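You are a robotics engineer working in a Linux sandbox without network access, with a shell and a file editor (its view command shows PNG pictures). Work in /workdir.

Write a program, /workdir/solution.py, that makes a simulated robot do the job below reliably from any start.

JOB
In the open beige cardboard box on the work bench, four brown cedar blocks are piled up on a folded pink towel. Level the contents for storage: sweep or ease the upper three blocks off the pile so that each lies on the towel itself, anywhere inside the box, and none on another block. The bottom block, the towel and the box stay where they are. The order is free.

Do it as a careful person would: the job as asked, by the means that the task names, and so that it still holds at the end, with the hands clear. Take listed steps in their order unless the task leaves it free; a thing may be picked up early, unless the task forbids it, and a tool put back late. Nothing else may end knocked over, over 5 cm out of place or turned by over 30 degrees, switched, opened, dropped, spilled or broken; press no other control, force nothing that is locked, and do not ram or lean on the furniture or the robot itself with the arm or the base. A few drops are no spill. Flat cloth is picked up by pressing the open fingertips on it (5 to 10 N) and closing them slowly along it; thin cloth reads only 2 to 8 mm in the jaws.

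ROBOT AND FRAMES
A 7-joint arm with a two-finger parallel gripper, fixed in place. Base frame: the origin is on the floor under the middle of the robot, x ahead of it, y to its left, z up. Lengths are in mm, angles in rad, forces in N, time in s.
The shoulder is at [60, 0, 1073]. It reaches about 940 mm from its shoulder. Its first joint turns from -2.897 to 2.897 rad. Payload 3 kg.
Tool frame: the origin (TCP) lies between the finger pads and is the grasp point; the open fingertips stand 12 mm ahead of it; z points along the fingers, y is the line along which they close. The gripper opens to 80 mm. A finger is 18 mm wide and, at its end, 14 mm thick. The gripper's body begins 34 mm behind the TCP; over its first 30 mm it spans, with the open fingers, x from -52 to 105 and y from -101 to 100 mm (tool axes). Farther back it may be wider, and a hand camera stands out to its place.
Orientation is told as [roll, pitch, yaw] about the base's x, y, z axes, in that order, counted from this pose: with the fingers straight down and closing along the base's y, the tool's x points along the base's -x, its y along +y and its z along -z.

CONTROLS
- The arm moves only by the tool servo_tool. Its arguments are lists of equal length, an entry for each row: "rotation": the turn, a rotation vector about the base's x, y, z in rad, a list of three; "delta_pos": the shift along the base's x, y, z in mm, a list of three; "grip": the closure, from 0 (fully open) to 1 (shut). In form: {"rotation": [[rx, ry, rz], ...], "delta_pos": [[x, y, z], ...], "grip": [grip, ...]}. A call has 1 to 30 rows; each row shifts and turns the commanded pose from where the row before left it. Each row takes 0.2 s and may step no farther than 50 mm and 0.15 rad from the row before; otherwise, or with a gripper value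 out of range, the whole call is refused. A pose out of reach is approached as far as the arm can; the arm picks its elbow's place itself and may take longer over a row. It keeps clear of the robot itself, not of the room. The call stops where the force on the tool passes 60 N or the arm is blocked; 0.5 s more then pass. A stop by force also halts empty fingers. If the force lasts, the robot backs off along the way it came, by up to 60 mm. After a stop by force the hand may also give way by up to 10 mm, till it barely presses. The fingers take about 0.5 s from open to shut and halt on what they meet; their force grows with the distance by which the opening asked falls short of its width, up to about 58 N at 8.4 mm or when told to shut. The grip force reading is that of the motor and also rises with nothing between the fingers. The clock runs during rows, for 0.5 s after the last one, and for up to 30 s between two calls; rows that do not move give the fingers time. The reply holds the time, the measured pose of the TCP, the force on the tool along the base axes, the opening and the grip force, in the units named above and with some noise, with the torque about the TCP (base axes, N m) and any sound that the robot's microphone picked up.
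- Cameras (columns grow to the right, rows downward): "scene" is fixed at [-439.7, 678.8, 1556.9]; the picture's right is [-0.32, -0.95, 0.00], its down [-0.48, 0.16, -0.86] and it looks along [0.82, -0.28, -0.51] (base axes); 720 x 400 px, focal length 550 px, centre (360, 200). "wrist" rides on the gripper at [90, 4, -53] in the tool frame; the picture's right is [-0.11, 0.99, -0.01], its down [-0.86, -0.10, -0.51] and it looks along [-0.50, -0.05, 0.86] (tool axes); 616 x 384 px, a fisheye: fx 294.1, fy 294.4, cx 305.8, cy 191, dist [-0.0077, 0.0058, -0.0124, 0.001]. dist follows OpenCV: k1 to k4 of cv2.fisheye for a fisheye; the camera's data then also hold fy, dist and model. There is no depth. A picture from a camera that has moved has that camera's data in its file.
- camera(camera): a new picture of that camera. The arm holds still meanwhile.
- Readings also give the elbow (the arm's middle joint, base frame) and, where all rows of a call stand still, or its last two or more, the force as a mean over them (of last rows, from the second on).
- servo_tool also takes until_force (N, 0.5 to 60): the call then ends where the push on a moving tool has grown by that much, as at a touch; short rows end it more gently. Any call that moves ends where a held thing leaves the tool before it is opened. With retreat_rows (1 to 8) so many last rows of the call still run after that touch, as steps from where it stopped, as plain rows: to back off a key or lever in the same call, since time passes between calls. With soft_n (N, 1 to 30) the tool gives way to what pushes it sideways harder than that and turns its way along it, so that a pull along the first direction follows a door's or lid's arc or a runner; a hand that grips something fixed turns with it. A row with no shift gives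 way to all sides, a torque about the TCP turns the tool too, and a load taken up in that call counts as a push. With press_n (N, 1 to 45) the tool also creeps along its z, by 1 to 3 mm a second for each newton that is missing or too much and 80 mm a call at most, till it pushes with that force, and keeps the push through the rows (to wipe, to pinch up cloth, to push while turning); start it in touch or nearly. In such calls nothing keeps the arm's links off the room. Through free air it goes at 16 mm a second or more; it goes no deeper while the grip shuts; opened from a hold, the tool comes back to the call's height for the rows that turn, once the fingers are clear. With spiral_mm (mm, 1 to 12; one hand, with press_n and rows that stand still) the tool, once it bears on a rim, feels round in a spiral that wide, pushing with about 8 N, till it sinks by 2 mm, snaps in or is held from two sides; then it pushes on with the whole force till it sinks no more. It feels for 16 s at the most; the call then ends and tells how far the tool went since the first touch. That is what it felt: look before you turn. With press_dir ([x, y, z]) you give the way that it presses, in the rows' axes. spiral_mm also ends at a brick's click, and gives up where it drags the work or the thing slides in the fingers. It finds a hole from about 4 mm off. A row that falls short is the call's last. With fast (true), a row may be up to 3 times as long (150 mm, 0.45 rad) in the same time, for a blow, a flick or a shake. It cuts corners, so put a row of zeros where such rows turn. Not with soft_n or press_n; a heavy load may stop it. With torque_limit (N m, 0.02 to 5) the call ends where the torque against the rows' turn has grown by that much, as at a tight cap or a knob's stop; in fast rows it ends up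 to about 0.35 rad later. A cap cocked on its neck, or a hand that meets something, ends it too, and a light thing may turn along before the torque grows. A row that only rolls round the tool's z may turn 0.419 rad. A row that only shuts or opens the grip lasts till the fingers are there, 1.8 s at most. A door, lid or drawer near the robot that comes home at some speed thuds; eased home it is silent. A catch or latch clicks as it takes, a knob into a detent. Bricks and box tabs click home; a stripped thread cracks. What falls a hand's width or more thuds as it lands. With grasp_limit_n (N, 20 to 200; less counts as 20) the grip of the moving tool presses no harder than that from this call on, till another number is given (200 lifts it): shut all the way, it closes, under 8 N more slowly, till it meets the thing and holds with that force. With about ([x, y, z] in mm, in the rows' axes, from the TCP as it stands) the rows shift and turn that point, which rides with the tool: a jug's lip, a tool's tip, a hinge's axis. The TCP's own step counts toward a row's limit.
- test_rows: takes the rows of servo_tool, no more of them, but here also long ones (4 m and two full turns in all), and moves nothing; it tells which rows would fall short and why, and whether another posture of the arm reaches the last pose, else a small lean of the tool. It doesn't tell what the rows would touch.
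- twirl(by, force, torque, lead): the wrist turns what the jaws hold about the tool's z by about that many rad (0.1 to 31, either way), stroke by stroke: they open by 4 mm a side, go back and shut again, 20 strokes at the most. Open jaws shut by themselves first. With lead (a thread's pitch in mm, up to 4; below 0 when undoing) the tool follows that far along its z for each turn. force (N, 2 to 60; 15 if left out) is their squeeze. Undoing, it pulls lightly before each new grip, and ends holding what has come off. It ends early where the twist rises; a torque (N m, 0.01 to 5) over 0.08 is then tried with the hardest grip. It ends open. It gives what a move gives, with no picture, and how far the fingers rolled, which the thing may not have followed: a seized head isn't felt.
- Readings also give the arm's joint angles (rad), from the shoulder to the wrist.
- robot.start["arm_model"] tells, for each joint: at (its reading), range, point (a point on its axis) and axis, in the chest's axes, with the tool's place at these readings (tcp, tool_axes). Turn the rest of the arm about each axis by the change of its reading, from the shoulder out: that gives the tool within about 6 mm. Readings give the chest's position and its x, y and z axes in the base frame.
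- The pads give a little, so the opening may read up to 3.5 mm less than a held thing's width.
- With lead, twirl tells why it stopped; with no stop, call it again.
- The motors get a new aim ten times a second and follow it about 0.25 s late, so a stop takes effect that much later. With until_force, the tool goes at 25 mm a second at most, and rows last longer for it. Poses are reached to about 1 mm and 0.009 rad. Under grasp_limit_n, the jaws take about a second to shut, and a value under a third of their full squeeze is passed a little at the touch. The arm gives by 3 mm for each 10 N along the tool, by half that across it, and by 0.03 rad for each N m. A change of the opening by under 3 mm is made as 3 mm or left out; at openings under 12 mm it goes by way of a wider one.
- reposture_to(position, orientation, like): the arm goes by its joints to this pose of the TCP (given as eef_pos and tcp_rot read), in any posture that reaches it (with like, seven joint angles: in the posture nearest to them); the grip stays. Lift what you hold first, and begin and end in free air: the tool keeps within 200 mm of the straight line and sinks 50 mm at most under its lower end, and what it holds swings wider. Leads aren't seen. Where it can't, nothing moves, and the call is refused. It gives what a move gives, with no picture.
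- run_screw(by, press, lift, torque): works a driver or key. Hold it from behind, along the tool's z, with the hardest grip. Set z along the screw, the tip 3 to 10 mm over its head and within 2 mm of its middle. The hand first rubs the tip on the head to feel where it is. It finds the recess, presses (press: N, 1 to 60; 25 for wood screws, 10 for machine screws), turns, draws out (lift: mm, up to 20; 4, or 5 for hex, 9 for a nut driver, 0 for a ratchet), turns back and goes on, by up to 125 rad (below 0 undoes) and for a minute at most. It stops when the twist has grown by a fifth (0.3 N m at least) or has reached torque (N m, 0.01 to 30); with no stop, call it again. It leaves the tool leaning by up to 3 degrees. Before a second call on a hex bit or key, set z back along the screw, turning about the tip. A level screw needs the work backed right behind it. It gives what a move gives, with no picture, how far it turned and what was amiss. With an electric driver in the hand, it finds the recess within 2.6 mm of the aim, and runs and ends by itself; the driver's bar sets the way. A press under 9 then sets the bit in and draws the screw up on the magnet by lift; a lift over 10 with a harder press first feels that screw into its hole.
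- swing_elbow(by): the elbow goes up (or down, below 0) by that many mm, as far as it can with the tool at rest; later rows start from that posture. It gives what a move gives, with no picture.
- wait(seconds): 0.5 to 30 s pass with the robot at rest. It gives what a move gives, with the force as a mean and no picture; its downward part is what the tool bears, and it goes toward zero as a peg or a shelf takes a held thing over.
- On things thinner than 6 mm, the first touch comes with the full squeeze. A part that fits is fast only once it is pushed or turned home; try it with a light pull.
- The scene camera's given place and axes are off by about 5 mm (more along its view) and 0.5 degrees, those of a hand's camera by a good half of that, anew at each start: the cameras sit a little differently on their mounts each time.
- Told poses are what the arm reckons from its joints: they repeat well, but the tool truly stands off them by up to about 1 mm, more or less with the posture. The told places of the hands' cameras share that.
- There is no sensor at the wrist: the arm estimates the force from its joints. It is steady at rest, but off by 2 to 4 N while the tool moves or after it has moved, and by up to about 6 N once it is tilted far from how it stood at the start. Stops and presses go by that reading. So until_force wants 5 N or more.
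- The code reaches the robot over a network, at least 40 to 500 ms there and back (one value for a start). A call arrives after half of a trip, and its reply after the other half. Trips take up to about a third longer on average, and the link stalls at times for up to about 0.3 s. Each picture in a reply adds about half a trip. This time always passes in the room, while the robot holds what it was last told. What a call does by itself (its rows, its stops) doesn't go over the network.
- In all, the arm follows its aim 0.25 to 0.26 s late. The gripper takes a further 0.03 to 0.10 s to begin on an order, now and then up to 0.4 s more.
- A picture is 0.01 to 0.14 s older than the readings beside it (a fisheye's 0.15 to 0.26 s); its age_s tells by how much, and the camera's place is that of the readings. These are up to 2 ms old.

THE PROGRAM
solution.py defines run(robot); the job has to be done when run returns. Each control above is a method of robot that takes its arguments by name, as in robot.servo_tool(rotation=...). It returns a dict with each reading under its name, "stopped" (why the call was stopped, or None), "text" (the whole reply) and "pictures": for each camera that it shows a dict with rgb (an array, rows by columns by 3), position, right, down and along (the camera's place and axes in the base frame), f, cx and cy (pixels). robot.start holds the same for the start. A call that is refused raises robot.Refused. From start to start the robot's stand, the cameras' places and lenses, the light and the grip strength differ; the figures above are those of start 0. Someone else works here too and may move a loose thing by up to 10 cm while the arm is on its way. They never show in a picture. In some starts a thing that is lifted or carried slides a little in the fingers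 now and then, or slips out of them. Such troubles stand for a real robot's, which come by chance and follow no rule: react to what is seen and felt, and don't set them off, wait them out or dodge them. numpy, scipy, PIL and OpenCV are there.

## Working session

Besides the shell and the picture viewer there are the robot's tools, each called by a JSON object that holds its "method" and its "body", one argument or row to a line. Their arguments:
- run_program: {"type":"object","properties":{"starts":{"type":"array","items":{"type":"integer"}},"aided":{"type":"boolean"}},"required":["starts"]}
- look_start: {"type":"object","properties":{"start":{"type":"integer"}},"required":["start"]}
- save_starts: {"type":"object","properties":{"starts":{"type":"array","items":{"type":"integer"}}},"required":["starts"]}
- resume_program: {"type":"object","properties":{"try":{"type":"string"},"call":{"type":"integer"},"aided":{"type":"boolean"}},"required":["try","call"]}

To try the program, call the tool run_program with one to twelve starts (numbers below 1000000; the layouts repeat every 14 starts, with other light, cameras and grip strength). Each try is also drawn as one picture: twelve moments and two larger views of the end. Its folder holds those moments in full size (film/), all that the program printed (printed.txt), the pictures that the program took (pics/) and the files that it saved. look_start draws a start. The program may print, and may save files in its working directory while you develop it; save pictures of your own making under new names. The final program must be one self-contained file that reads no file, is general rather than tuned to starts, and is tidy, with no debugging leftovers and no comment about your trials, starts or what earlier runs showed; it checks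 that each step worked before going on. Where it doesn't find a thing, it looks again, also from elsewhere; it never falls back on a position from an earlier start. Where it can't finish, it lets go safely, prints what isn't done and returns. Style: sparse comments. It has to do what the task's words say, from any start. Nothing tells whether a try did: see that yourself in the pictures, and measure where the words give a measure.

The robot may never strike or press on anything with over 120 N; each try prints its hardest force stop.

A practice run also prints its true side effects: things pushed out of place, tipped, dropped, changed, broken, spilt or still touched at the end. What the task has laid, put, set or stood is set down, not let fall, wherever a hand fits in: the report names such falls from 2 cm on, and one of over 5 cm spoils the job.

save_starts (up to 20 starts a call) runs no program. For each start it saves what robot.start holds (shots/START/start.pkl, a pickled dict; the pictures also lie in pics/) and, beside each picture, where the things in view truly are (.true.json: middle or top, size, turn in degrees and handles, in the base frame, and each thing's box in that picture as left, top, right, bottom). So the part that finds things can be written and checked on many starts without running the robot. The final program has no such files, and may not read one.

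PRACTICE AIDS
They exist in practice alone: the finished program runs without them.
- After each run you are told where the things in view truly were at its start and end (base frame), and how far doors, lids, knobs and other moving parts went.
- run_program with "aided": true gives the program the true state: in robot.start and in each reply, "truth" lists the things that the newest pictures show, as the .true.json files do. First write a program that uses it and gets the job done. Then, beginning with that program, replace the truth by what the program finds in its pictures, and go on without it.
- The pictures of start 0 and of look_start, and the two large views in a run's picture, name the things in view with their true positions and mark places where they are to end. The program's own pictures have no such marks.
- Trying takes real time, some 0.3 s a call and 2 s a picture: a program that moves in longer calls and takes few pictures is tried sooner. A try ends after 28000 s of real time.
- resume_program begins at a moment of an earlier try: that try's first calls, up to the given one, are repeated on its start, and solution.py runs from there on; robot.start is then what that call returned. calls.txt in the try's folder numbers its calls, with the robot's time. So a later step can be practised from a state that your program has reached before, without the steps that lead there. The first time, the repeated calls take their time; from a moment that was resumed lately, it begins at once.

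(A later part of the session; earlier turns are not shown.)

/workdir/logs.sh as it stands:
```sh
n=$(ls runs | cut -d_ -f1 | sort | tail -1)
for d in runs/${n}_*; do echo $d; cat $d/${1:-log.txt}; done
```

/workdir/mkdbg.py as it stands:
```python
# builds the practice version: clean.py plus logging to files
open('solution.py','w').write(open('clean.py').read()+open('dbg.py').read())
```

{"method": "run_program", "body": {
  "starts": [0,5,6,7,10,11],
  "aided": true
}}

```text
start 0: the program crashed; ended at 40 s after 32 calls; force stops 0; side effects: none; picture: runs/014_start0/film.png
truly, at the start (base frame, mm): cedar block middle [474.0, 496.0, 968.0], turned -100.0 degrees; folded hand towel middle [474.0, 496.0, 871.0]; cedar block middle [474.0, 496.0, 947.0], turned -100.0 degrees; cedar block middle [474.0, 496.0, 927.0], turned -100.0 degrees; cedar block middle [474.0, 496.0, 907.0], turned -100.0 degrees
truly, at the end (base frame, mm): cedar block middle [474.0, 496.0, 968.0], turned -100.0 degrees; folded hand towel middle [474.0, 496.0, 871.0]; cedar block middle [474.0, 496.0, 947.0], turned -100.0 degrees; cedar block middle [474.0, 496.0, 927.0], turned -100.0 degrees; cedar block middle [474.0, 496.0, 907.0], turned -100.0 degrees; keepsake box middle [474.0, 496.0, 899.0], turned -100.0 degrees; spare bobbin middle [365.0, 702.0, 846.0], turned 33.0 degrees; thread spool middle [488.0, 775.0, 868.0], turned -25.0 degrees; spare bobbin middle [406.0, 777.0, 846.0], turned -50.0 degrees; handkerchief middle [251.0, 720.0, 840.0], its own corners [[163.0, 647.0, 840.0], [323.0, 632.0, 840.0], [339.0, 792.0, 840.0], [179.0, 807.0, 840.0]], 100% lying open; thread spool middle [343.0, 820.0, 868.0], turned -41.0 degrees; sewing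 machine start key middle [672.0, 800.0, 1031.0], slid to -0.0 (shut 0.0, open 2.0); presser foot lever middle [628.0, 838.0, 1040.0], turned to 48.0 degrees (shut 0.0, open 50.0); thread spool middle [407.0, 866.0, 868.0], turned 32.0 degrees; sewing machine needle bar middle [679.0, 821.0, 1011.0], slid to 0.0 (shut 0.0, open 26.0); tape measure middle [285.0, 882.0, 876.0], turned -59.0 degrees
truly, parts that move: sewing machine start key slides from 0 (shut) to 2 (open) mm: -0 at the start, -0 to -0 on the way, -0 at the end; presser foot lever turns from 0 (shut) to 50 (open) degrees: 48 at the start, 48 to 48 on the way, 48 at the end; sewing machine needle bar slides from 0 (shut) to 26 (open) mm: 0 at the start, 0 to 0 on the way, 0 at the end; sewing machine presser foot slides from 0 (shut) to 5 (open) mm: -0 at the start, -0 to -0 on the way, -0 at the end; sewing machine presser bar slides from 0 (shut) to 13 (open) mm: 12.9 at the start, 12.9 to 12.9 on the way, 12.9 at the end
3 block(s) still on the pile, 0 off it but not flat: sweep
Traceback (most recent call last):
  File "solution.py", line 780, in run
    job.level()
    ~~~~~~~~~^^
  File "solution.py", line 769, in level
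    self.perform(stroke, survey)
    ~~~~~~~~~~~~^^^^^^^^^^^^^^^^
  File "solution.py", line 808, in _p
    print('  ',s.kind,f'{np.degrees(angle_of(s.end-s.start)):.0f}deg m{s.margin:.0f} ->',_fmt(job,s.result),end='',file=_log,flush=True)
                                                                       ^^^^^^^^
AttributeError: 'Stroke' object has no attribute 'margin'

start 5: the program crashed; ended at 43 s after 32 calls; force stops 0; side effects: none; picture: runs/014_start5/film.png
truly, at the start (base frame, mm): cedar block middle [405.0, 462.0, 903.0], turned -77.0 degrees; folded hand towel middle [405.0, 462.0, 818.0]; cedar block middle [404.0, 462.0, 886.0], turned -77.0 degrees; cedar block middle [405.0, 462.0, 869.0], turned -78.0 degrees; cedar block middle [405.0, 462.0, 851.0], turned -78.0 degrees; keepsake box middle [405.0, 462.0, 843.0], turned -77.0 degrees; spare bobbin middle [337.0, 640.0, 796.0], turned -38.0 degrees; handkerchief middle [167.0, 644.0, 791.0], its own corners [[97.0, 570.0, 791.0], [241.0, 573.0, 791.0], [238.0, 717.0, 791.0], [94.0, 714.0, 791.0]], 100% lying open; spare bobbin middle [319.0, 712.0, 796.0], turned 46.0 degrees; sewing machine start key middle [532.0, 761.0, 961.0], slid to -0.0 (shut 0.0, open 2.0); presser foot lever middle [489.0, 790.0, 969.0], turned to 48.0 degrees (shut 0.0, open 50.0); thread spool middle [232.0, 740.0, 817.0], turned -18.0 degrees; sewing machine needle bar middle [537.0, 779.0, 943.0], slid to 0.0 (shut 0.0, open 23.0); thread spool middle [275.0, 770.0, 817.0], turned -58.0 degrees; thread spool middle [352.0, 803.0, 817.0], turned -36.0 degrees; sewing machine presser bar middle [538.0, 802.0, 902.0], slid to 11.5 (shut 0.0, open 12.0)
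truly, at the end (base frame, mm): cedar block middle [405.0, 462.0, 903.0], turned -77.0 degrees; folded hand towel middle [405.0, 462.0, 818.0]; cedar block middle [404.0, 462.0, 886.0], turned -77.0 degrees; cedar block middle [405.0, 462.0, 869.0], turned -78.0 degrees; cedar block middle [405.0, 462.0, 851.0], turned -78.0 degrees; keepsake box middle [405.0, 462.0, 843.0], turned -77.0 degrees; spare bobbin middle [337.0, 640.0, 796.0], turned -38.0 degrees; spare bobbin middle [319.0, 712.0, 796.0], turned 46.0 degrees; handkerchief middle [167.0, 644.0, 791.0], its own corners [[97.0, 570.0, 791.0], [241.0, 573.0, 791.0], [238.0, 717.0, 791.0], [94.0, 714.0, 791.0]], 100% lying open; thread spool middle [232.0, 740.0, 817.0], turned -18.0 degrees; sewing machine start key middle [532.0, 761.0, 961.0], slid to -0.0 (shut 0.0, open 2.0); thread spool middle [275.0, 770.0, 817.0], turned -58.0 degrees; presser foot lever middle [489.0, 790.0, 969.0], turned to 48.0 degrees (shut 0.0, open 50.0); sewing machine needle bar middle [537.0, 779.0, 943.0], slid to 0.0 (shut 0.0, open 23.0); thread spool middle [352.0, 803.0, 817.0], turned -36.0 degrees; sewing machine presser bar middle [538.0, 802.0, 902.0], slid to 11.5 (shut 0.0, open 12.0)
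truly, parts that move: sewing machine start key slides from 0 (shut) to 2 (open) mm: -0 at the start, -0 to -0 on the way, -0 at the end; presser foot lever turns from 0 (shut) to 50 (open) degrees: 48 at the start, 48 to 48 on the way, 48 at the end; sewing machine needle bar slides from 0 (shut) to 23 (open) mm: 0 at the start, 0 to 0 on the way, 0 at the end; sewing machine presser bar slides from 0 (shut) to 12 (open) mm: 11.5 at the start, 11.5 to 11.5 on the way, 11.5 at the end; sewing machine presser foot slides from 0 (shut) to 5 (open) mm: -0 at the start, -0 to -0 on the way, -0 at the end
3 block(s) still on the pile, 0 off it but not flat: sweep
Traceback (most recent call last):
  File "solution.py", line 780, in run
    job.level()
    ~~~~~~~~~^^
  File "solution.py", line 769, in level
    self.perform(stroke, survey)
    ~~~~~~~~~~~~^^^^^^^^^^^^^^^^
  File "solution.py", line 808, in _p
    print('  ',s.kind,f'{np.degrees(angle_of(s.end-s.start)):.0f}deg m{s.margin:.0f} ->',_fmt(job,s.result),end='',file=_log,flush=True)
                                                                       ^^^^^^^^
AttributeError: 'Stroke' object has no attribute 'margin'

start 6: the program crashed; ended at 41 s after 32 calls; force stops 0; side effects: none; picture: runs/014_start6/film.png
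truly, at the start (base frame, mm): cedar block middle [477.0, 522.0, 965.0], turned -79.0 degrees; folded hand towel middle [477.0, 522.0, 871.0]; cedar block middle [477.0, 522.0, 946.0], turned -79.0 degrees; cedar block middle [477.0, 522.0, 926.0], turned -79.0 degrees; cedar block middle [477.0, 522.0, 907.0], turned -79.0 degrees; keepsake box middle [477.0, 522.0, 899.0], turned -79.0 degrees
truly, at the end (base frame, mm): cedar block middle [477.0, 522.0, 965.0], turned -79.0 degrees; folded hand towel middle [477.0, 522.0, 871.0]; cedar block middle [477.0, 522.0, 946.0], turned -79.0 degrees; cedar block middle [477.0, 522.0, 926.0], turned -79.0 degrees; cedar block middle [477.0, 522.0, 907.0], turned -79.0 degrees; keepsake box middle [477.0, 522.0, 899.0], turned -79.0 degrees; spare bobbin middle [402.0, 782.0, 847.0], turned -18.0 degrees; handkerchief middle [221.0, 717.0, 840.0], its own corners [[139.0, 638.0, 840.0], [301.0, 635.0, 840.0], [303.0, 796.0, 840.0], [142.0, 799.0, 840.0]], 100% lying open; spare bobbin middle [324.0, 793.0, 847.0], turned -64.0 degrees; thread spool middle [468.0, 834.0, 868.0], turned 6.0 degrees; thread spool middle [408.0, 840.0, 868.0], turned 38.0 degrees; sewing machine start key middle [636.0, 832.0, 1032.0], slid to -0.0 (shut 0.0, open 2.0); sewing machine needle bar middle [642.0, 853.0, 1012.0], slid to 0.0 (shut 0.0, open 26.0); sewing machine presser foot middle [644.0, 867.0, 923.0], slid to -0.0 (shut 0.0, open 5.0); sewing machine presser bar middle [644.0, 878.0, 966.0], slid to 12.9 (shut 0.0, open 13.0); thread spool middle [283.0, 902.0, 868.0], turned 30.0 degrees
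truly, parts that move: sewing machine start key slides from 0 (shut) to 2 (open) mm: -0 at the start, -0 to -0 on the way, -0 at the end; presser foot lever turns from 0 (shut) to 50 (open) degrees: 48 at the start, 48 to 48 on the way, 48 at the end; sewing machine needle bar slides from 0 (shut) to 26 (open) mm: 0 at the start, 0 to 0 on the way, 0 at the end; sewing machine presser foot slides from 0 (shut) to 5 (open) mm: -0 at the start, -0 to -0 on the way, -0 at the end; sewing machine presser bar slides from 0 (shut) to 13 (open) mm: 12.9 at the start, 12.9 to 12.9 on the way, 12.9 at the end
3 block(s) still on the pile, 0 off it but not flat: sweep
Traceback (most recent call last):
  File "solution.py", line 780, in run
    job.level()
    ~~~~~~~~~^^
  File "solution.py", line 769, in level
    self.perform(stroke, survey)
    ~~~~~~~~~~~~^^^^^^^^^^^^^^^^
  File "solution.py", line 808, in _p
    print('  ',s.kind,f'{np.degrees(angle_of(s.end-s.start)):.0f}deg m{s.margin:.0f} ->',_fmt(job,s.result),end='',file=_log,flush=True)
                                                                       ^^^^^^^^
AttributeError: 'Stroke' object has no attribute 'margin'

start 7: the program crashed; ended at 40 s after 32 calls; force stops 0; side effects: none; picture: runs/014_start7/film.png
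truly, at the start (base frame, mm): cedar block middle [500.0, 445.0, 1012.0], turned -96.0 degrees; folded hand towel middle [500.0, 445.0, 909.0]; cedar block middle [500.0, 445.0, 990.0], turned -96.0 degrees; cedar block middle [500.0, 445.0, 968.0], turned -96.0 degrees; cedar block middle [500.0, 445.0, 946.0], turned -96.0 degrees; food packet middle [151.0, 502.0, 964.0], turned 24.0 degrees; keepsake box middle [500.0, 445.0, 938.0], turned -96.0 degrees; spare bobbin middle [440.0, 655.0, 886.0], turned 12.0 degrees; handkerchief middle [280.0, 672.0, 879.0], its own corners [[192.0, 602.0, 879.0], [351.0, 584.0, 879.0], [369.0, 743.0, 879.0], [210.0, 760.0, 879.0]], 100% lying open; spare bobbin middle [425.0, 733.0, 886.0], turned -37.0 degrees
truly, at the end (base frame, mm): cedar block middle [500.0, 445.0, 1012.0], turned -96.0 degrees; folded hand towel middle [500.0, 445.0, 909.0]; cedar block middle [500.0, 445.0, 990.0], turned -96.0 degrees; cedar block middle [500.0, 445.0, 968.0], turned -96.0 degrees; cedar block middle [500.0, 445.0, 946.0], turned -96.0 degrees; keepsake box middle [500.0, 445.0, 938.0], turned -96.0 degrees; spare bobbin middle [440.0, 655.0, 886.0], turned 12.0 degrees; food packet middle [151.0, 502.0, 964.0], turned 24.0 degrees; thread spool middle [541.0, 725.0, 909.0], turned 7.0 degrees; handkerchief middle [280.0, 672.0, 879.0], its own corners [[192.0, 602.0, 879.0], [351.0, 584.0, 879.0], [369.0, 743.0, 879.0], [210.0, 760.0, 879.0]], 100% lying open; spare bobbin middle [425.0, 733.0, 886.0], turned -37.0 degrees; thread spool middle [379.0, 771.0, 909.0], turned -59.0 degrees; sewing machine start key middle [699.0, 747.0, 1068.0], slid to -0.0 (shut 0.0, open 2.0); thread spool middle [433.0, 825.0, 909.0], turned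 23.0 degrees; sewing machine needle bar middle [707.0, 767.0, 1049.0], slid to 0.0 (shut 0.0, open 26.0); sewing machine presser foot middle [710.0, 780.0, 960.0], slid to -0.0 (shut 0.0, open 5.0)
truly, parts that move: presser foot lever turns from 0 (shut) to 50 (open) degrees: 48 at the start, 48 to 48 on the way, 48 at the end; sewing machine start key slides from 0 (shut) to 2 (open) mm: -0 at the start, -0 to -0 on the way, -0 at the end; sewing machine needle bar slides from 0 (shut) to 26 (open) mm: 0 at the start, 0 to 0 on the way, 0 at the end; sewing machine presser bar slides from 0 (shut) to 13 (open) mm: 12.8 at the start, 12.8 to 12.8 on the way, 12.8 at the end; sewing machine presser foot slides from 0 (shut) to 5 (open) mm: -0 at the start, -0 to -0 on the way, -0 at the end
3 block(s) still on the pile, 0 off it but not flat: sweep
Traceback (most recent call last):
  File "solution.py", line 780, in run
    job.level()
    ~~~~~~~~~^^
  File "solution.py", line 769, in level
    self.perform(stroke, survey)
    ~~~~~~~~~~~~^^^^^^^^^^^^^^^^
  File "solution.py", line 808, in _p
    print('  ',s.kind,f'{np.degrees(angle_of(s.end-s.start)):.0f}deg m{s.margin:.0f} ->',_fmt(job,s.result),end='',file=_log,flush=True)
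                                                                       ^^^^^^^^
AttributeError: 'Stroke' object has no attribute 'margin'

start 10: the program crashed; ended at 42 s after 32 calls; force stops 0; side effects: none; picture: runs/014_start10/film.png
truly, at the start (base frame, mm): cedar block middle [432.0, 537.0, 788.0], turned -80.0 degrees; folded hand towel middle [432.0, 537.0, 711.0]; cedar block middle [432.0, 537.0, 773.0], turned -80.0 degrees; cedar block middle [432.0, 537.0, 758.0], turned -80.0 degrees; cedar block middle [432.0, 537.0, 743.0], turned -80.0 degrees; keepsake box middle [432.0, 537.0, 736.0], turned -80.0 degrees; spare bobbin middle [358.0, 678.0, 690.0], turned 25.0 degrees; handkerchief middle [193.0, 684.0, 685.0], its own corners [[130.0, 608.0, 685.0], [269.0, 621.0, 685.0], [256.0, 761.0, 685.0], [116.0, 747.0, 685.0]], 100% lying open; spare bobbin middle [325.0, 737.0, 690.0], turned -62.0 degrees
truly, at the end (base frame, mm): cedar block middle [432.0, 537.0, 788.0], turned -80.0 degrees; folded hand towel middle [432.0, 537.0, 711.0]; cedar block middle [432.0, 537.0, 773.0], turned -80.0 degrees; cedar block middle [432.0, 537.0, 758.0], turned -80.0 degrees; cedar block middle [432.0, 537.0, 743.0], turned -80.0 degrees; keepsake box middle [432.0, 537.0, 736.0], turned -80.0 degrees; spare bobbin middle [358.0, 678.0, 690.0], turned 25.0 degrees; spare bobbin middle [325.0, 737.0, 690.0], turned -62.0 degrees; handkerchief middle [193.0, 684.0, 685.0], its own corners [[130.0, 608.0, 685.0], [269.0, 621.0, 685.0], [256.0, 761.0, 685.0], [116.0, 747.0, 685.0]], 100% lying open; thread spool middle [423.0, 790.0, 707.0], turned 27.0 degrees; thread spool middle [233.0, 780.0, 707.0], turned 1.0 degrees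; sewing machine start key middle [539.0, 824.0, 851.0], slid to -0.0 (shut 0.0, open 2.0); thread spool middle [330.0, 821.0, 707.0], turned 48.0 degrees; presser foot lever middle [495.0, 849.0, 858.0], turned to 48.0 degrees (shut 0.0, open 50.0); sewing machine needle bar middle [542.0, 843.0, 834.0], slid to 0.0 (shut 0.0, open 22.0); sewing machine presser bar middle [541.0, 865.0, 793.0], slid to 11.2 (shut 0.0, open 12.0)
truly, parts that move: sewing machine start key slides from 0 (shut) to 2 (open) mm: -0 at the start, -0 to -0 on the way, -0 at the end; presser foot lever turns from 0 (shut) to 50 (open) degrees: 48 at the start, 48 to 48 on the way, 48 at the end; sewing machine needle bar slides from 0 (shut) to 22 (open) mm: 0 at the start, 0 to 0 on the way, 0 at the end; sewing machine presser foot slides from 0 (shut) to 5 (open) mm: -0 at the start, -0 to -0 on the way, -0 at the end; sewing machine presser bar slides from 0 (shut) to 12 (open) mm: 11.2 at the start, 11.2 to 11.2 on the way, 11.2 at the end
3 block(s) still on the pile, 0 off it but not flat: sweep
Traceback (most recent call last):
  File "solution.py", line 780, in run
    job.level()
    ~~~~~~~~~^^
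  File "solution.py", line 769, in level
    self.perform(stroke, survey)
    ~~~~~~~~~~~~^^^^^^^^^^^^^^^^
  File "solution.py", line 808, in _p
    print('  ',s.kind,f'{np.degrees(angle_of(s.end-s.start)):.0f}deg m{s.margin:.0f} ->',_fmt(job,s.result),end='',file=_log,flush=True)
                                                                       ^^^^^^^^
AttributeError: 'Stroke' object has no attribute 'margin'

start 11: the program crashed; ended at 46 s after 32 calls; force stops 0; side effects: none; picture: runs/014_start11/film.png
truly, at the start (base frame, mm): cedar block middle [420.0, 522.0, 973.0], turned -81.0 degrees; folded hand towel middle [420.0, 522.0, 880.0]; cedar block middle [420.0, 522.0, 954.0], turned -81.0 degrees; cedar block middle [420.0, 522.0, 935.0], turned -81.0 degrees; cedar block middle [420.0, 522.0, 916.0], turned -81.0 degrees; keepsake box middle [420.0, 522.0, 908.0], turned -81.0 degrees
truly, at the end (base frame, mm): cedar block middle [420.0, 522.0, 973.0], turned -81.0 degrees; folded hand towel middle [420.0, 522.0, 880.0]; cedar block middle [420.0, 522.0, 954.0], turned -81.0 degrees; cedar block middle [420.0, 522.0, 935.0], turned -81.0 degrees; cedar block middle [420.0, 522.0, 916.0], turned -81.0 degrees; keepsake box middle [420.0, 522.0, 908.0], turned -81.0 degrees; spare bobbin middle [354.0, 739.0, 857.0], turned 12.0 degrees; handkerchief middle [178.0, 714.0, 851.0], its own corners [[104.0, 633.0, 851.0], [259.0, 639.0, 851.0], [252.0, 795.0, 851.0], [97.0, 788.0, 851.0]], 100% lying open; spare bobbin middle [282.0, 792.0, 857.0], turned -42.0 degrees; sewing machine start key middle [570.0, 849.0, 1035.0], slid to -0.0 (shut 0.0, open 2.0); thread spool middle [273.0, 859.0, 879.0], turned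 41.0 degrees; presser foot lever middle [522.0, 879.0, 1044.0], turned to 48.0 degrees (shut 0.0, open 50.0); thread spool middle [374.0, 884.0, 879.0], turned 22.0 degrees; sewing machine needle bar middle [574.0, 869.0, 1016.0], slid to 0.0 (shut 0.0, open 25.0); thread spool middle [223.0, 882.0, 879.0], turned 42.0 degrees; sewing machine presser foot middle [576.0, 883.0, 930.0], slid to -0.0 (shut 0.0, open 5.0)
truly, parts that move: sewing machine start key slides from 0 (shut) to 2 (open) mm: -0 at the start, -0 to -0 on the way, -0 at the end; presser foot lever turns from 0 (shut) to 50 (open) degrees: 48 at the start, 48 to 48 on the way, 48 at the end; sewing machine needle bar slides from 0 (shut) to 25 (open) mm: 0 at the start, 0 to 0 on the way, 0 at the end; sewing machine presser bar slides from 0 (shut) to 13 (open) mm: 12.5 at the start, 12.5 to 12.5 on the way, 12.5 at the end; sewing machine presser foot slides from 0 (shut) to 5 (open) mm: -0 at the start, -0 to -0 on the way, -0 at the end
3 block(s) still on the pile, 0 off it but not flat: sweep
Traceback (most recent call last):
  File "solution.py", line 780, in run
    job.level()
    ~~~~~~~~~^^
  File "solution.py", line 769, in level
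    self.perform(stroke, survey)
    ~~~~~~~~~~~~^^^^^^^^^^^^^^^^
  File "solution.py", line 808, in _p
    print('  ',s.kind,f'{np.degrees(angle_of(s.end-s.start)):.0f}deg m{s.margin:.0f} ->',_fmt(job,s.result),end='',file=_log,flush=True)
                                                                       ^^^^^^^^
AttributeError: 'Stroke' object has no attribute 'margin'
```

```bash
cd /workdir && bash logs.sh
```

```text
runs/014_start0
base [473.  495.4 905.2] [51.9 36.8 20.6] err [ 1.1 -1.3  2.6] towel [239. 181.   0.]
 n4 (-1,1,61 t2) T (1,1,63 t0)(1,1,42 t0)(1,1,22 t0)(1,1,2 t0)
runs/014_start10
base [432.2 537.4 742.4] [45.  31.4 15.2] err [ 1.1  1.3 -4.2] towel [211. 157.   0.]
 n4 (-0,1,44 t3) T (-0,-0,46 t0)(-0,-0,31 t0)(-0,-0,16 t0)(-0,-0,1 t0)
runs/014_start11
base [419.7 521.4 917.1] [49.1 34.6 18.9] err [0.1 3.8 2.9] towel [230. 174.   0.]
 n4 (-0,0,55 t3) T (0,1,56 t0)(0,1,37 t0)(0,1,18 t0)(0,1,-1 t0)
runs/014_start5
base [404.3 461.6 852.3] [45.  32.  17.3] err [ 0.2 -0.2  0. ] towel [214. 161.   0.]
 n4 (0,0,51 t1) T (1,0,51 t0)(-0,0,34 t0)(1,0,17 t0)(1,0,-1 t0)
runs/014_start6
 [short [-2.8 -2.7  0.1] None {'rest': 2} ]
base [476.9 521.8 905.8] [53.2 37.2 19.4] err [-0.6 -0.   1.8] towel [240. 182.   0.]
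 n4 (0,0,56 t0) T (0,0,59 t0)(0,0,40 t0)(0,0,20 t0)(0,0,1 t0)
runs/014_start7
base [500.1 444.8 945.7] [56.2 39.7 21.7] err [ 0.2 -0.7  1.2] towel [237. 179.   0.]
 n4 (-0,0,64 t1) T (-0,0,66 t0)(-0,0,44 t0)(-0,0,22 t0)(-0,0,0 t0)
```

```bash
cd /workdir && sed -i 's/m{s.margin:.0f}/c{s.cost:.1f}/' dbg.py && python3 mkdbg.py && grep -n margin solution.py
```

```text
331:    step, margin = 0.4, 50
334:        u, v = (np.arange(-n, n + 1) * step for n in ((face.size[:2] / 2 - 2) / step).astype(int) + margin)
338:    template = patch(survey.pic)[margin:-margin, margin:-margin]
347:        shifts.extend((np.array(peak) - margin) * step @ face.axes[:2, :2])
```

{"method": "run_program", "body": {
  "starts": [0,5,6,7],
  "aided": true
}}

```text
start 0: the program ran to its end; ended at 171 s after 113 calls; force stops 0; side effects: none; picture: runs/015_start0/film.png
truly, at the start (base frame, mm): cedar block middle [474.0, 496.0, 968.0], turned -100.0 degrees; folded hand towel middle [474.0, 496.0, 871.0]; cedar block middle [474.0, 496.0, 947.0], turned -100.0 degrees; cedar block middle [474.0, 496.0, 927.0], turned -100.0 degrees; cedar block middle [474.0, 496.0, 907.0], turned -100.0 degrees
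truly, at the end (base frame, mm): cedar block middle [425.0, 505.0, 909.0], turned -99.0 degrees; folded hand towel middle [474.0, 496.0, 871.0]; cedar block middle [394.0, 569.0, 907.0], turned -101.0 degrees; cedar block middle [486.0, 557.0, 907.0], turned -102.0 degrees; cedar block middle [473.0, 497.0, 909.0], turned -99.0 degrees; keepsake box middle [474.0, 496.0, 899.0], turned -100.0 degrees; spare bobbin middle [365.0, 702.0, 846.0], turned 33.0 degrees; thread spool middle [488.0, 775.0, 868.0], turned -25.0 degrees; spare bobbin middle [406.0, 777.0, 846.0], turned -50.0 degrees; handkerchief middle [251.0, 720.0, 840.0], its own corners [[163.0, 647.0, 840.0], [323.0, 632.0, 840.0], [339.0, 792.0, 840.0], [179.0, 807.0, 840.0]], 100% lying open; sewing machine start key middle [672.0, 800.0, 1031.0], slid to -0.0 (shut 0.0, open 2.0); presser foot lever middle [628.0, 838.0, 1040.0], turned to 48.0 degrees (shut 0.0, open 50.0); thread spool middle [343.0, 820.0, 868.0], turned -41.0 degrees; sewing machine needle bar middle [679.0, 821.0, 1011.0], slid to 0.0 (shut 0.0, open 26.0); thread spool middle [407.0, 866.0, 868.0], turned 32.0 degrees; sewing machine presser bar middle [684.0, 845.0, 965.0], slid to 12.9 (shut 0.0, open 13.0)
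truly, parts that move: sewing machine start key slides from 0 (shut) to 2 (open) mm: -0 at the start, -0 to -0 on the way, -0 at the end; presser foot lever turns from 0 (shut) to 50 (open) degrees: 48 at the start, 48 to 48 on the way, 48 at the end; sewing machine needle bar slides from 0 (shut) to 26 (open) mm: 0 at the start, 0 to 0 on the way, 0 at the end; sewing machine presser foot slides from 0 (shut) to 5 (open) mm: -0 at the start, -0 to -0 on the way, -0 at the end; sewing machine presser bar slides from 0 (shut) to 13 (open) mm: 12.9 at the start, 12.9 to 12.9 on the way, 12.9 at the end
3 block(s) still on the pile, 0 off it but not flat: sweep
1 block(s) still on the pile, 2 off it but not flat: sweep
0 block(s) still on the pile, 2 off it but not flat: slide
0 block(s) still on the pile, 2 off it but not flat: tip
0 block(s) still on the pile, 1 off it but not flat: tip
Done: all four blocks lie flat on the towel.

start 5: the program ran to its end; ended at 172 s after 113 calls; force stops 0; side effects: none; picture: runs/015_start5/film.png
truly, at the start (base frame, mm): cedar block middle [405.0, 462.0, 903.0], turned -77.0 degrees; folded hand towel middle [405.0, 462.0, 818.0]; cedar block middle [404.0, 462.0, 886.0], turned -77.0 degrees; cedar block middle [405.0, 462.0, 869.0], turned -78.0 degrees; cedar block middle [405.0, 462.0, 851.0], turned -78.0 degrees; keepsake box middle [405.0, 462.0, 843.0], turned -77.0 degrees; spare bobbin middle [337.0, 640.0, 796.0], turned -38.0 degrees; handkerchief middle [167.0, 644.0, 791.0], its own corners [[97.0, 570.0, 791.0], [241.0, 573.0, 791.0], [238.0, 717.0, 791.0], [94.0, 714.0, 791.0]], 100% lying open; spare bobbin middle [319.0, 712.0, 796.0], turned 46.0 degrees; sewing machine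 start key middle [532.0, 761.0, 961.0], slid to -0.0 (shut 0.0, open 2.0); presser foot lever middle [489.0, 790.0, 969.0], turned to 48.0 degrees (shut 0.0, open 50.0); thread spool middle [232.0, 740.0, 817.0], turned -18.0 degrees; sewing machine needle bar middle [537.0, 779.0, 943.0], slid to 0.0 (shut 0.0, open 23.0); thread spool middle [275.0, 770.0, 817.0], turned -58.0 degrees; thread spool middle [352.0, 803.0, 817.0], turned -36.0 degrees; sewing machine presser bar middle [538.0, 802.0, 902.0], slid to 11.5 (shut 0.0, open 12.0)
truly, at the end (base frame, mm): cedar block middle [330.0, 443.0, 853.0], turned -74.0 degrees; folded hand towel middle [405.0, 462.0, 818.0]; cedar block middle [482.0, 479.0, 853.0], turned -79.0 degrees; cedar block middle [405.0, 515.0, 852.0], turned -83.0 degrees; cedar block middle [405.0, 463.0, 852.0], turned -78.0 degrees; keepsake box middle [405.0, 462.0, 843.0], turned -77.0 degrees; spare bobbin middle [337.0, 640.0, 796.0], turned -38.0 degrees; sewing machine start key middle [532.0, 761.0, 961.0], slid to -0.0 (shut 0.0, open 2.0); spare bobbin middle [319.0, 712.0, 796.0], turned 46.0 degrees; presser foot lever middle [489.0, 790.0, 969.0], turned to 48.0 degrees (shut 0.0, open 50.0); handkerchief middle [167.0, 644.0, 791.0], its own corners [[97.0, 570.0, 791.0], [241.0, 573.0, 791.0], [238.0, 717.0, 791.0], [94.0, 714.0, 791.0]], 100% lying open; thread spool middle [232.0, 740.0, 817.0], turned -18.0 degrees; sewing machine needle bar middle [537.0, 779.0, 943.0], slid to 0.0 (shut 0.0, open 23.0); thread spool middle [275.0, 770.0, 817.0], turned -58.0 degrees; thread spool middle [352.0, 803.0, 817.0], turned -36.0 degrees; sewing machine presser bar middle [538.0, 802.0, 902.0], slid to 11.5 (shut 0.0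, open 12.0)
truly, parts that move: sewing machine start key slides from 0 (shut) to 2 (open) mm: -0 at the start, -0 to -0 on the way, -0 at the end; presser foot lever turns from 0 (shut) to 50 (open) degrees: 48 at the start, 48 to 48 on the way, 48 at the end; sewing machine needle bar slides from 0 (shut) to 23 (open) mm: 0 at the start, 0 to 0 on the way, 0 at the end; sewing machine presser bar slides from 0 (shut) to 12 (open) mm: 11.5 at the start, 11.5 to 11.5 on the way, 11.5 at the end; sewing machine presser foot slides from 0 (shut) to 5 (open) mm: -0 at the start, -0 to -0 on the way, -0 at the end
3 block(s) still on the pile, 0 off it but not flat: sweep
2 block(s) still on the pile, 1 off it but not flat: sweep
1 block(s) still on the pile, 2 off it but not flat: sweep
0 block(s) still on the pile, 2 off it but not flat: tip
0 block(s) still on the pile, 1 off it but not flat: tip
Done: all four blocks lie flat on the towel.

start 6: the program ran to its end; ended at 204 s after 129 calls; force stops 0; side effects: none; picture: runs/015_start6/film.png
truly, at the start (base frame, mm): cedar block middle [477.0, 522.0, 965.0], turned -79.0 degrees; folded hand towel middle [477.0, 522.0, 871.0]; cedar block middle [477.0, 522.0, 946.0], turned -79.0 degrees; cedar block middle [477.0, 522.0, 926.0], turned -79.0 degrees; cedar block middle [477.0, 522.0, 907.0], turned -79.0 degrees; keepsake box middle [477.0, 522.0, 899.0], turned -79.0 degrees
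truly, at the end (base frame, mm): cedar block middle [438.0, 478.0, 909.0], turned -84.0 degrees; folded hand towel middle [477.0, 522.0, 871.0]; cedar block middle [406.0, 548.0, 908.0], turned -84.0 degrees; cedar block middle [464.0, 583.0, 907.0], turned -79.0 degrees; cedar block middle [477.0, 523.0, 908.0], turned -79.0 degrees; keepsake box middle [477.0, 522.0, 899.0], turned -79.0 degrees; spare bobbin middle [402.0, 782.0, 847.0], turned -18.0 degrees; sewing machine start key middle [636.0, 832.0, 1032.0], slid to -0.0 (shut 0.0, open 2.0); presser foot lever middle [589.0, 866.0, 1041.0], turned to 48.0 degrees (shut 0.0, open 50.0); handkerchief middle [221.0, 717.0, 840.0], its own corners [[139.0, 638.0, 840.0], [301.0, 635.0, 840.0], [303.0, 796.0, 840.0], [142.0, 799.0, 840.0]], 100% lying open; spare bobbin middle [324.0, 793.0, 847.0], turned -64.0 degrees; thread spool middle [468.0, 834.0, 868.0], turned 6.0 degrees; thread spool middle [408.0, 840.0, 868.0], turned 38.0 degrees; sewing machine needle bar middle [642.0, 853.0, 1012.0], slid to 0.0 (shut 0.0, open 26.0)
truly, parts that move: sewing machine start key slides from 0 (shut) to 2 (open) mm: -0 at the start, -0 to -0 on the way, -0 at the end; presser foot lever turns from 0 (shut) to 50 (open) degrees: 48 at the start, 48 to 48 on the way, 48 at the end; sewing machine needle bar slides from 0 (shut) to 26 (open) mm: 0 at the start, 0 to 0 on the way, 0 at the end; sewing machine presser foot slides from 0 (shut) to 5 (open) mm: -0 at the start, -0 to -0 on the way, -0 at the end; sewing machine presser bar slides from 0 (shut) to 13 (open) mm: 12.9 at the start, 12.9 to 12.9 on the way, 12.9 at the end; bobbin winder start key slides from 0 (shut) to 2 (open) mm: -0 at the start, -0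 to -0 on the way, -0 at the end
3 block(s) still on the pile, 0 off it but not flat: sweep
1 block(s) still on the pile, 2 off it but not flat: sweep
0 block(s) still on the pile, 2 off it but not flat: slide
0 block(s) still on the pile, 2 off it but not flat: slide
0 block(s) still on the pile, 2 off it but not flat: tip
0 block(s) still on the pile, 1 off it but not flat: tip
Done: all four blocks lie flat on the towel.

start 7: the program ran to its end; ended at 162 s after 113 calls; force stops 0; side effects: none; picture: runs/015_start7/film.png
truly, at the start (base frame, mm): cedar block middle [500.0, 445.0, 1012.0], turned -96.0 degrees; folded hand towel middle [500.0, 445.0, 909.0]; cedar block middle [500.0, 445.0, 990.0], turned -96.0 degrees; cedar block middle [500.0, 445.0, 968.0], turned -96.0 degrees; cedar block middle [500.0, 445.0, 946.0], turned -96.0 degrees; food packet middle [151.0, 502.0, 964.0], turned 24.0 degrees; keepsake box middle [500.0, 445.0, 938.0], turned -96.0 degrees; spare bobbin middle [440.0, 655.0, 886.0], turned 12.0 degrees; handkerchief middle [280.0, 672.0, 879.0], its own corners [[192.0, 602.0, 879.0], [351.0, 584.0, 879.0], [369.0, 743.0, 879.0], [210.0, 760.0, 879.0]], 100% lying open; spare bobbin middle [425.0, 733.0, 886.0], turned -37.0 degrees
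truly, at the end (base frame, mm): cedar block middle [409.0, 450.0, 948.0], turned -94.0 degrees; folded hand towel middle [500.0, 445.0, 909.0]; cedar block middle [595.0, 435.0, 948.0], turned -96.0 degrees; cedar block middle [517.0, 508.0, 946.0], turned -96.0 degrees; cedar block middle [500.0, 446.0, 948.0], turned -96.0 degrees; keepsake box middle [500.0, 445.0, 938.0], turned -96.0 degrees; spare bobbin middle [440.0, 655.0, 886.0], turned 12.0 degrees; food packet middle [151.0, 502.0, 964.0], turned 24.0 degrees; thread spool middle [541.0, 725.0, 909.0], turned 7.0 degrees; spare bobbin middle [425.0, 733.0, 886.0], turned -37.0 degrees; handkerchief middle [280.0, 672.0, 879.0], its own corners [[192.0, 602.0, 879.0], [351.0, 584.0, 879.0], [369.0, 743.0, 879.0], [210.0, 760.0, 879.0]], 100% lying open; sewing machine start key middle [699.0, 747.0, 1068.0], slid to -0.0 (shut 0.0, open 2.0); thread spool middle [379.0, 771.0, 909.0], turned -59.0 degrees; sewing machine needle bar middle [707.0, 767.0, 1049.0], slid to 0.0 (shut 0.0, open 26.0); thread spool middle [433.0, 825.0, 909.0], turned 23.0 degrees
truly, parts that move: presser foot lever turns from 0 (shut) to 50 (open) degrees: 48 at the start, 48 to 48 on the way, 48 at the end; sewing machine start key slides from 0 (shut) to 2 (open) mm: -0 at the start, -0 to -0 on the way, -0 at the end; sewing machine needle bar slides from 0 (shut) to 26 (open) mm: 0 at the start, 0 to 0 on the way, 0 at the end; sewing machine presser bar slides from 0 (shut) to 13 (open) mm: 12.8 at the start, 12.8 to 12.8 on the way, 12.8 at the end; sewing machine presser foot slides from 0 (shut) to 5 (open) mm: -0 at the start, -0 to -0 on the way, -0 at the end
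3 block(s) still on the pile, 0 off it but not flat: sweep
2 block(s) still on the pile, 1 off it but not flat: sweep
1 block(s) still on the pile, 2 off it but not flat: sweep
0 block(s) still on the pile, 2 off it but not flat: tip
0 block(s) still on the pile, 1 off it but not flat: tip
Done: all four blocks lie flat on the towel.
```

```bash
cd /workdir && bash logs.sh
```

```text
runs/015_start0
base [473.5 496.4 906.4] [52.3 37.1 20. ] err [ 1.1 -1.1  2.8] towel [237. 180.   0.]
 n4 (0,0,59 t2) T (1,-0,62 t0)(1,-0,41 t0)(1,-0,21 t0)(1,-0,1 t0)
   sweep 170deg c1.2 -> (-51,-0,0 t0) n2 (0,-0,19 t3)(-57,-1,7 t87)(-79,-1,9 t88) T (-81,-1,11 t87)(-55,-1,11 t91)(1,-0,22 t1)(-0,-1,2 t1)
   sweep 77deg c2.3 -> (3,60,0 t0) n1 (-1,1,-0 t2)(-57,-1,8 t89)(2,63,-1 t6)(-79,-2,7 t86) T (-81,-1,11 t87)(-55,-1,11 t91)(2,61,2 t2)(-1,0,3 t1)
   slide 80deg c3.3 -> (-57,60,8 t89) n1 (-1,1,-1 t1)(1,63,-2 t4)(-57,57,5 t88)(-83,-1,8 t82) T (-81,-1,11 t88)(-55,57,9 t89)(2,62,1 t3)(-1,0,3 t2)
   tip 171deg c2.5 -> (-90,57,-1 t0) n1 (-1,1,-0 t3)(-92,56,-1 t3)(0,63,-2 t4)(-83,0,8 t87) T (-82,0,11 t89)(-91,57,1 t178)(2,62,2 t2)(-1,0,3 t1)
   tip -10deg c2.7 -> (-52,1,-0 t0) n1 (-1,0,-1 t1)(-92,58,-2 t4)(1,64,-3 t3)(-50,-0,-2 t2) T (-49,-0,3 t1)(-91,58,1 t176)(2,62,1 t2)(-1,0,3 t2)
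runs/015_start5
base [404.6 462.1 851.3] [45.6 32.2 17.2] err [ 0.  -0.9  1.2] towel [214. 161.   0.]
 n4 (0,-0,50 t3) T (0,-0,52 t0)(-1,0,35 t0)(0,-0,18 t0)(0,-0,-0 t0)
   sweep -168deg c1.4 -> (-48,-1,0 t0) n3 (-10,1,33 t1)(-48,-1,5 t83) T (-46,0,8 t88)(-11,0,35 t2)(-1,0,18 t2)(0,-0,-0 t2)
   sweep 13deg c1.3 -> (49,3,0 t0) n2 (4,0,16 t2)(50,1,5 t85)(-47,0,5 t85) T (-46,0,8 t89)(48,2,9 t89)(4,-0,18 t0)(0,-0,1 t0)
   sweep 98deg c2.4 -> (8,53,0 t0) n1 (0,0,-0 t1)(50,1,6 t84)(12,53,-1 t1)(-47,-0,5 t86) T (-46,0,9 t89)(48,2,9 t89)(11,52,1 t0)(1,1,1 t0)
   tip -164deg c1.5 -> (-76,-2,-0 t0) n1 (1,1,-1 t1)(50,2,6 t84)(11,53,-1 t3)(-80,-3,0 t1) T (-77,-4,2 t180)(48,2,8 t89)(11,52,1 t1)(1,1,1 t1)
   tip 11deg c1.6 -> (80,2,-1 t0) n1 (0,2,0 t1)(12,53,0 t1)(83,0,1 t5)(-80,-3,0 t0) T (-77,-4,2 t179)(79,1,2 t180)(11,52,1 t1)(1,1,1 t1)
runs/015_start6
 [short [-3.7 -3.3 -0.9] None {'rest': 2} ]
base [477.6 522.  905.1] [53.6 37.5 19.4] err [-0.5 -0.2  1.9] towel [241. 182.   0.]
 n4 (-1,1,57 t1) T (-1,0,60 t0)(-1,0,41 t0)(-1,0,21 t0)(-1,0,2 t0)
   sweep -167deg c1.3 -> (-52,-1,0 t0) n2 (-1,0,19 t2)(-37,3,9 t85)(-80,-0,9 t77) T (-77,1,13 t88)(-36,3,12 t88)(-1,0,22 t2)(-1,0,3 t2)
   sweep 101deg c2.2 -> (-0,61,0 t0) n1 (-1,2,0 t1)(-37,3,9 t88)(-2,62,-0 t1)(-80,1,10 t78) T (-77,1,13 t88)(-36,3,12 t89)(-1,62,3 t1)(-0,1,3 t2)
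   slide 96deg c2.2 -> (-34,38,9 t88) n1 (-1,2,1 t1)(-2,64,-1 t2)(-32,37,9 t89)(-80,-0,9 t79) T (-77,1,13 t88)(-31,36,11 t88)(-2,63,2 t2)(-0,1,3 t2)
   slide -82deg c1.9 -> (-82,-35,9 t79) n1 (-2,2,0 t4)(-2,63,-1 t5)(-81,-35,10 t84)(-32,36,8 t90) T (-79,-34,13 t89)(-31,36,11 t88)(-2,63,2 t2)(-0,1,3 t2)
   tip -174deg c1.1 -> (-64,38,0 t0) n1 (-1,2,1 t1)(-2,64,-0 t3)(-67,38,1 t8)(-81,-34,10 t83) T (-79,-33,13 t89)(-65,39,3 t178)(-2,63,2 t2)(-0,1,4 t2)
   tip 6deg c1.3 -> (-51,-36,1 t0) n1 (-1,1,1 t1)(-3,63,-1 t2)(-48,-37,1 t2)(-66,40,1 t5) T (-47,-36,4 t1)(-65,39,3 t178)(-2,63,2 t2)(-0,1,3 t2)
runs/015_start7
base [500.1 444.8 944.6] [56.  39.8 21.9] err [ 0.1 -0.7  2. ] towel [236. 179.   0.]
 n4 (-0,0,64 t3) T (-0,0,67 t0)(-0,0,45 t0)(-0,0,23 t0)(-0,0,1 t0)
   sweep 174deg c1.3 -> (-52,0,0 t0) n3 (-2,0,43 t0)(-55,-2,9 t79) T (-52,-2,12 t87)(-1,0,45 t1)(-0,0,23 t1)(-0,0,1 t1)
   sweep -5deg c1.3 -> (52,1,0 t0) n2 (8,0,21 t1)(63,1,9 t81)(-56,-1,9 t80) T (-53,-2,12 t88)(60,-1,12 t89)(9,0,24 t1)(-0,0,2 t1)
   sweep 84deg c2.9 -> (9,63,0 t0) n1 (-1,2,-0 t4)(8,65,-1 t3)(63,-0,8 t83)(-54,-2,10 t83) T (-53,-2,12 t88)(60,-1,12 t89)(11,64,1 t2)(-0,1,2 t1)
   tip 177deg c1.4 -> (-91,-4,-0 t0) n1 (-0,1,0 t2)(-93,-4,1 t1)(10,66,-1 t6)(62,1,9 t84) T (-91,-4,3 t179)(60,-1,12 t90)(11,64,1 t2)(-0,1,3 t1)
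   tip -5deg c4.7 -> (99,1,0 t0) n1 (-2,1,1 t2)(97,1,-0 t1)(-94,-3,0 t2)(10,66,-1 t3) T (-91,-4,3 t178)(95,-0,3 t178)(10,65,1 t3)(-0,1,3 t1)
```

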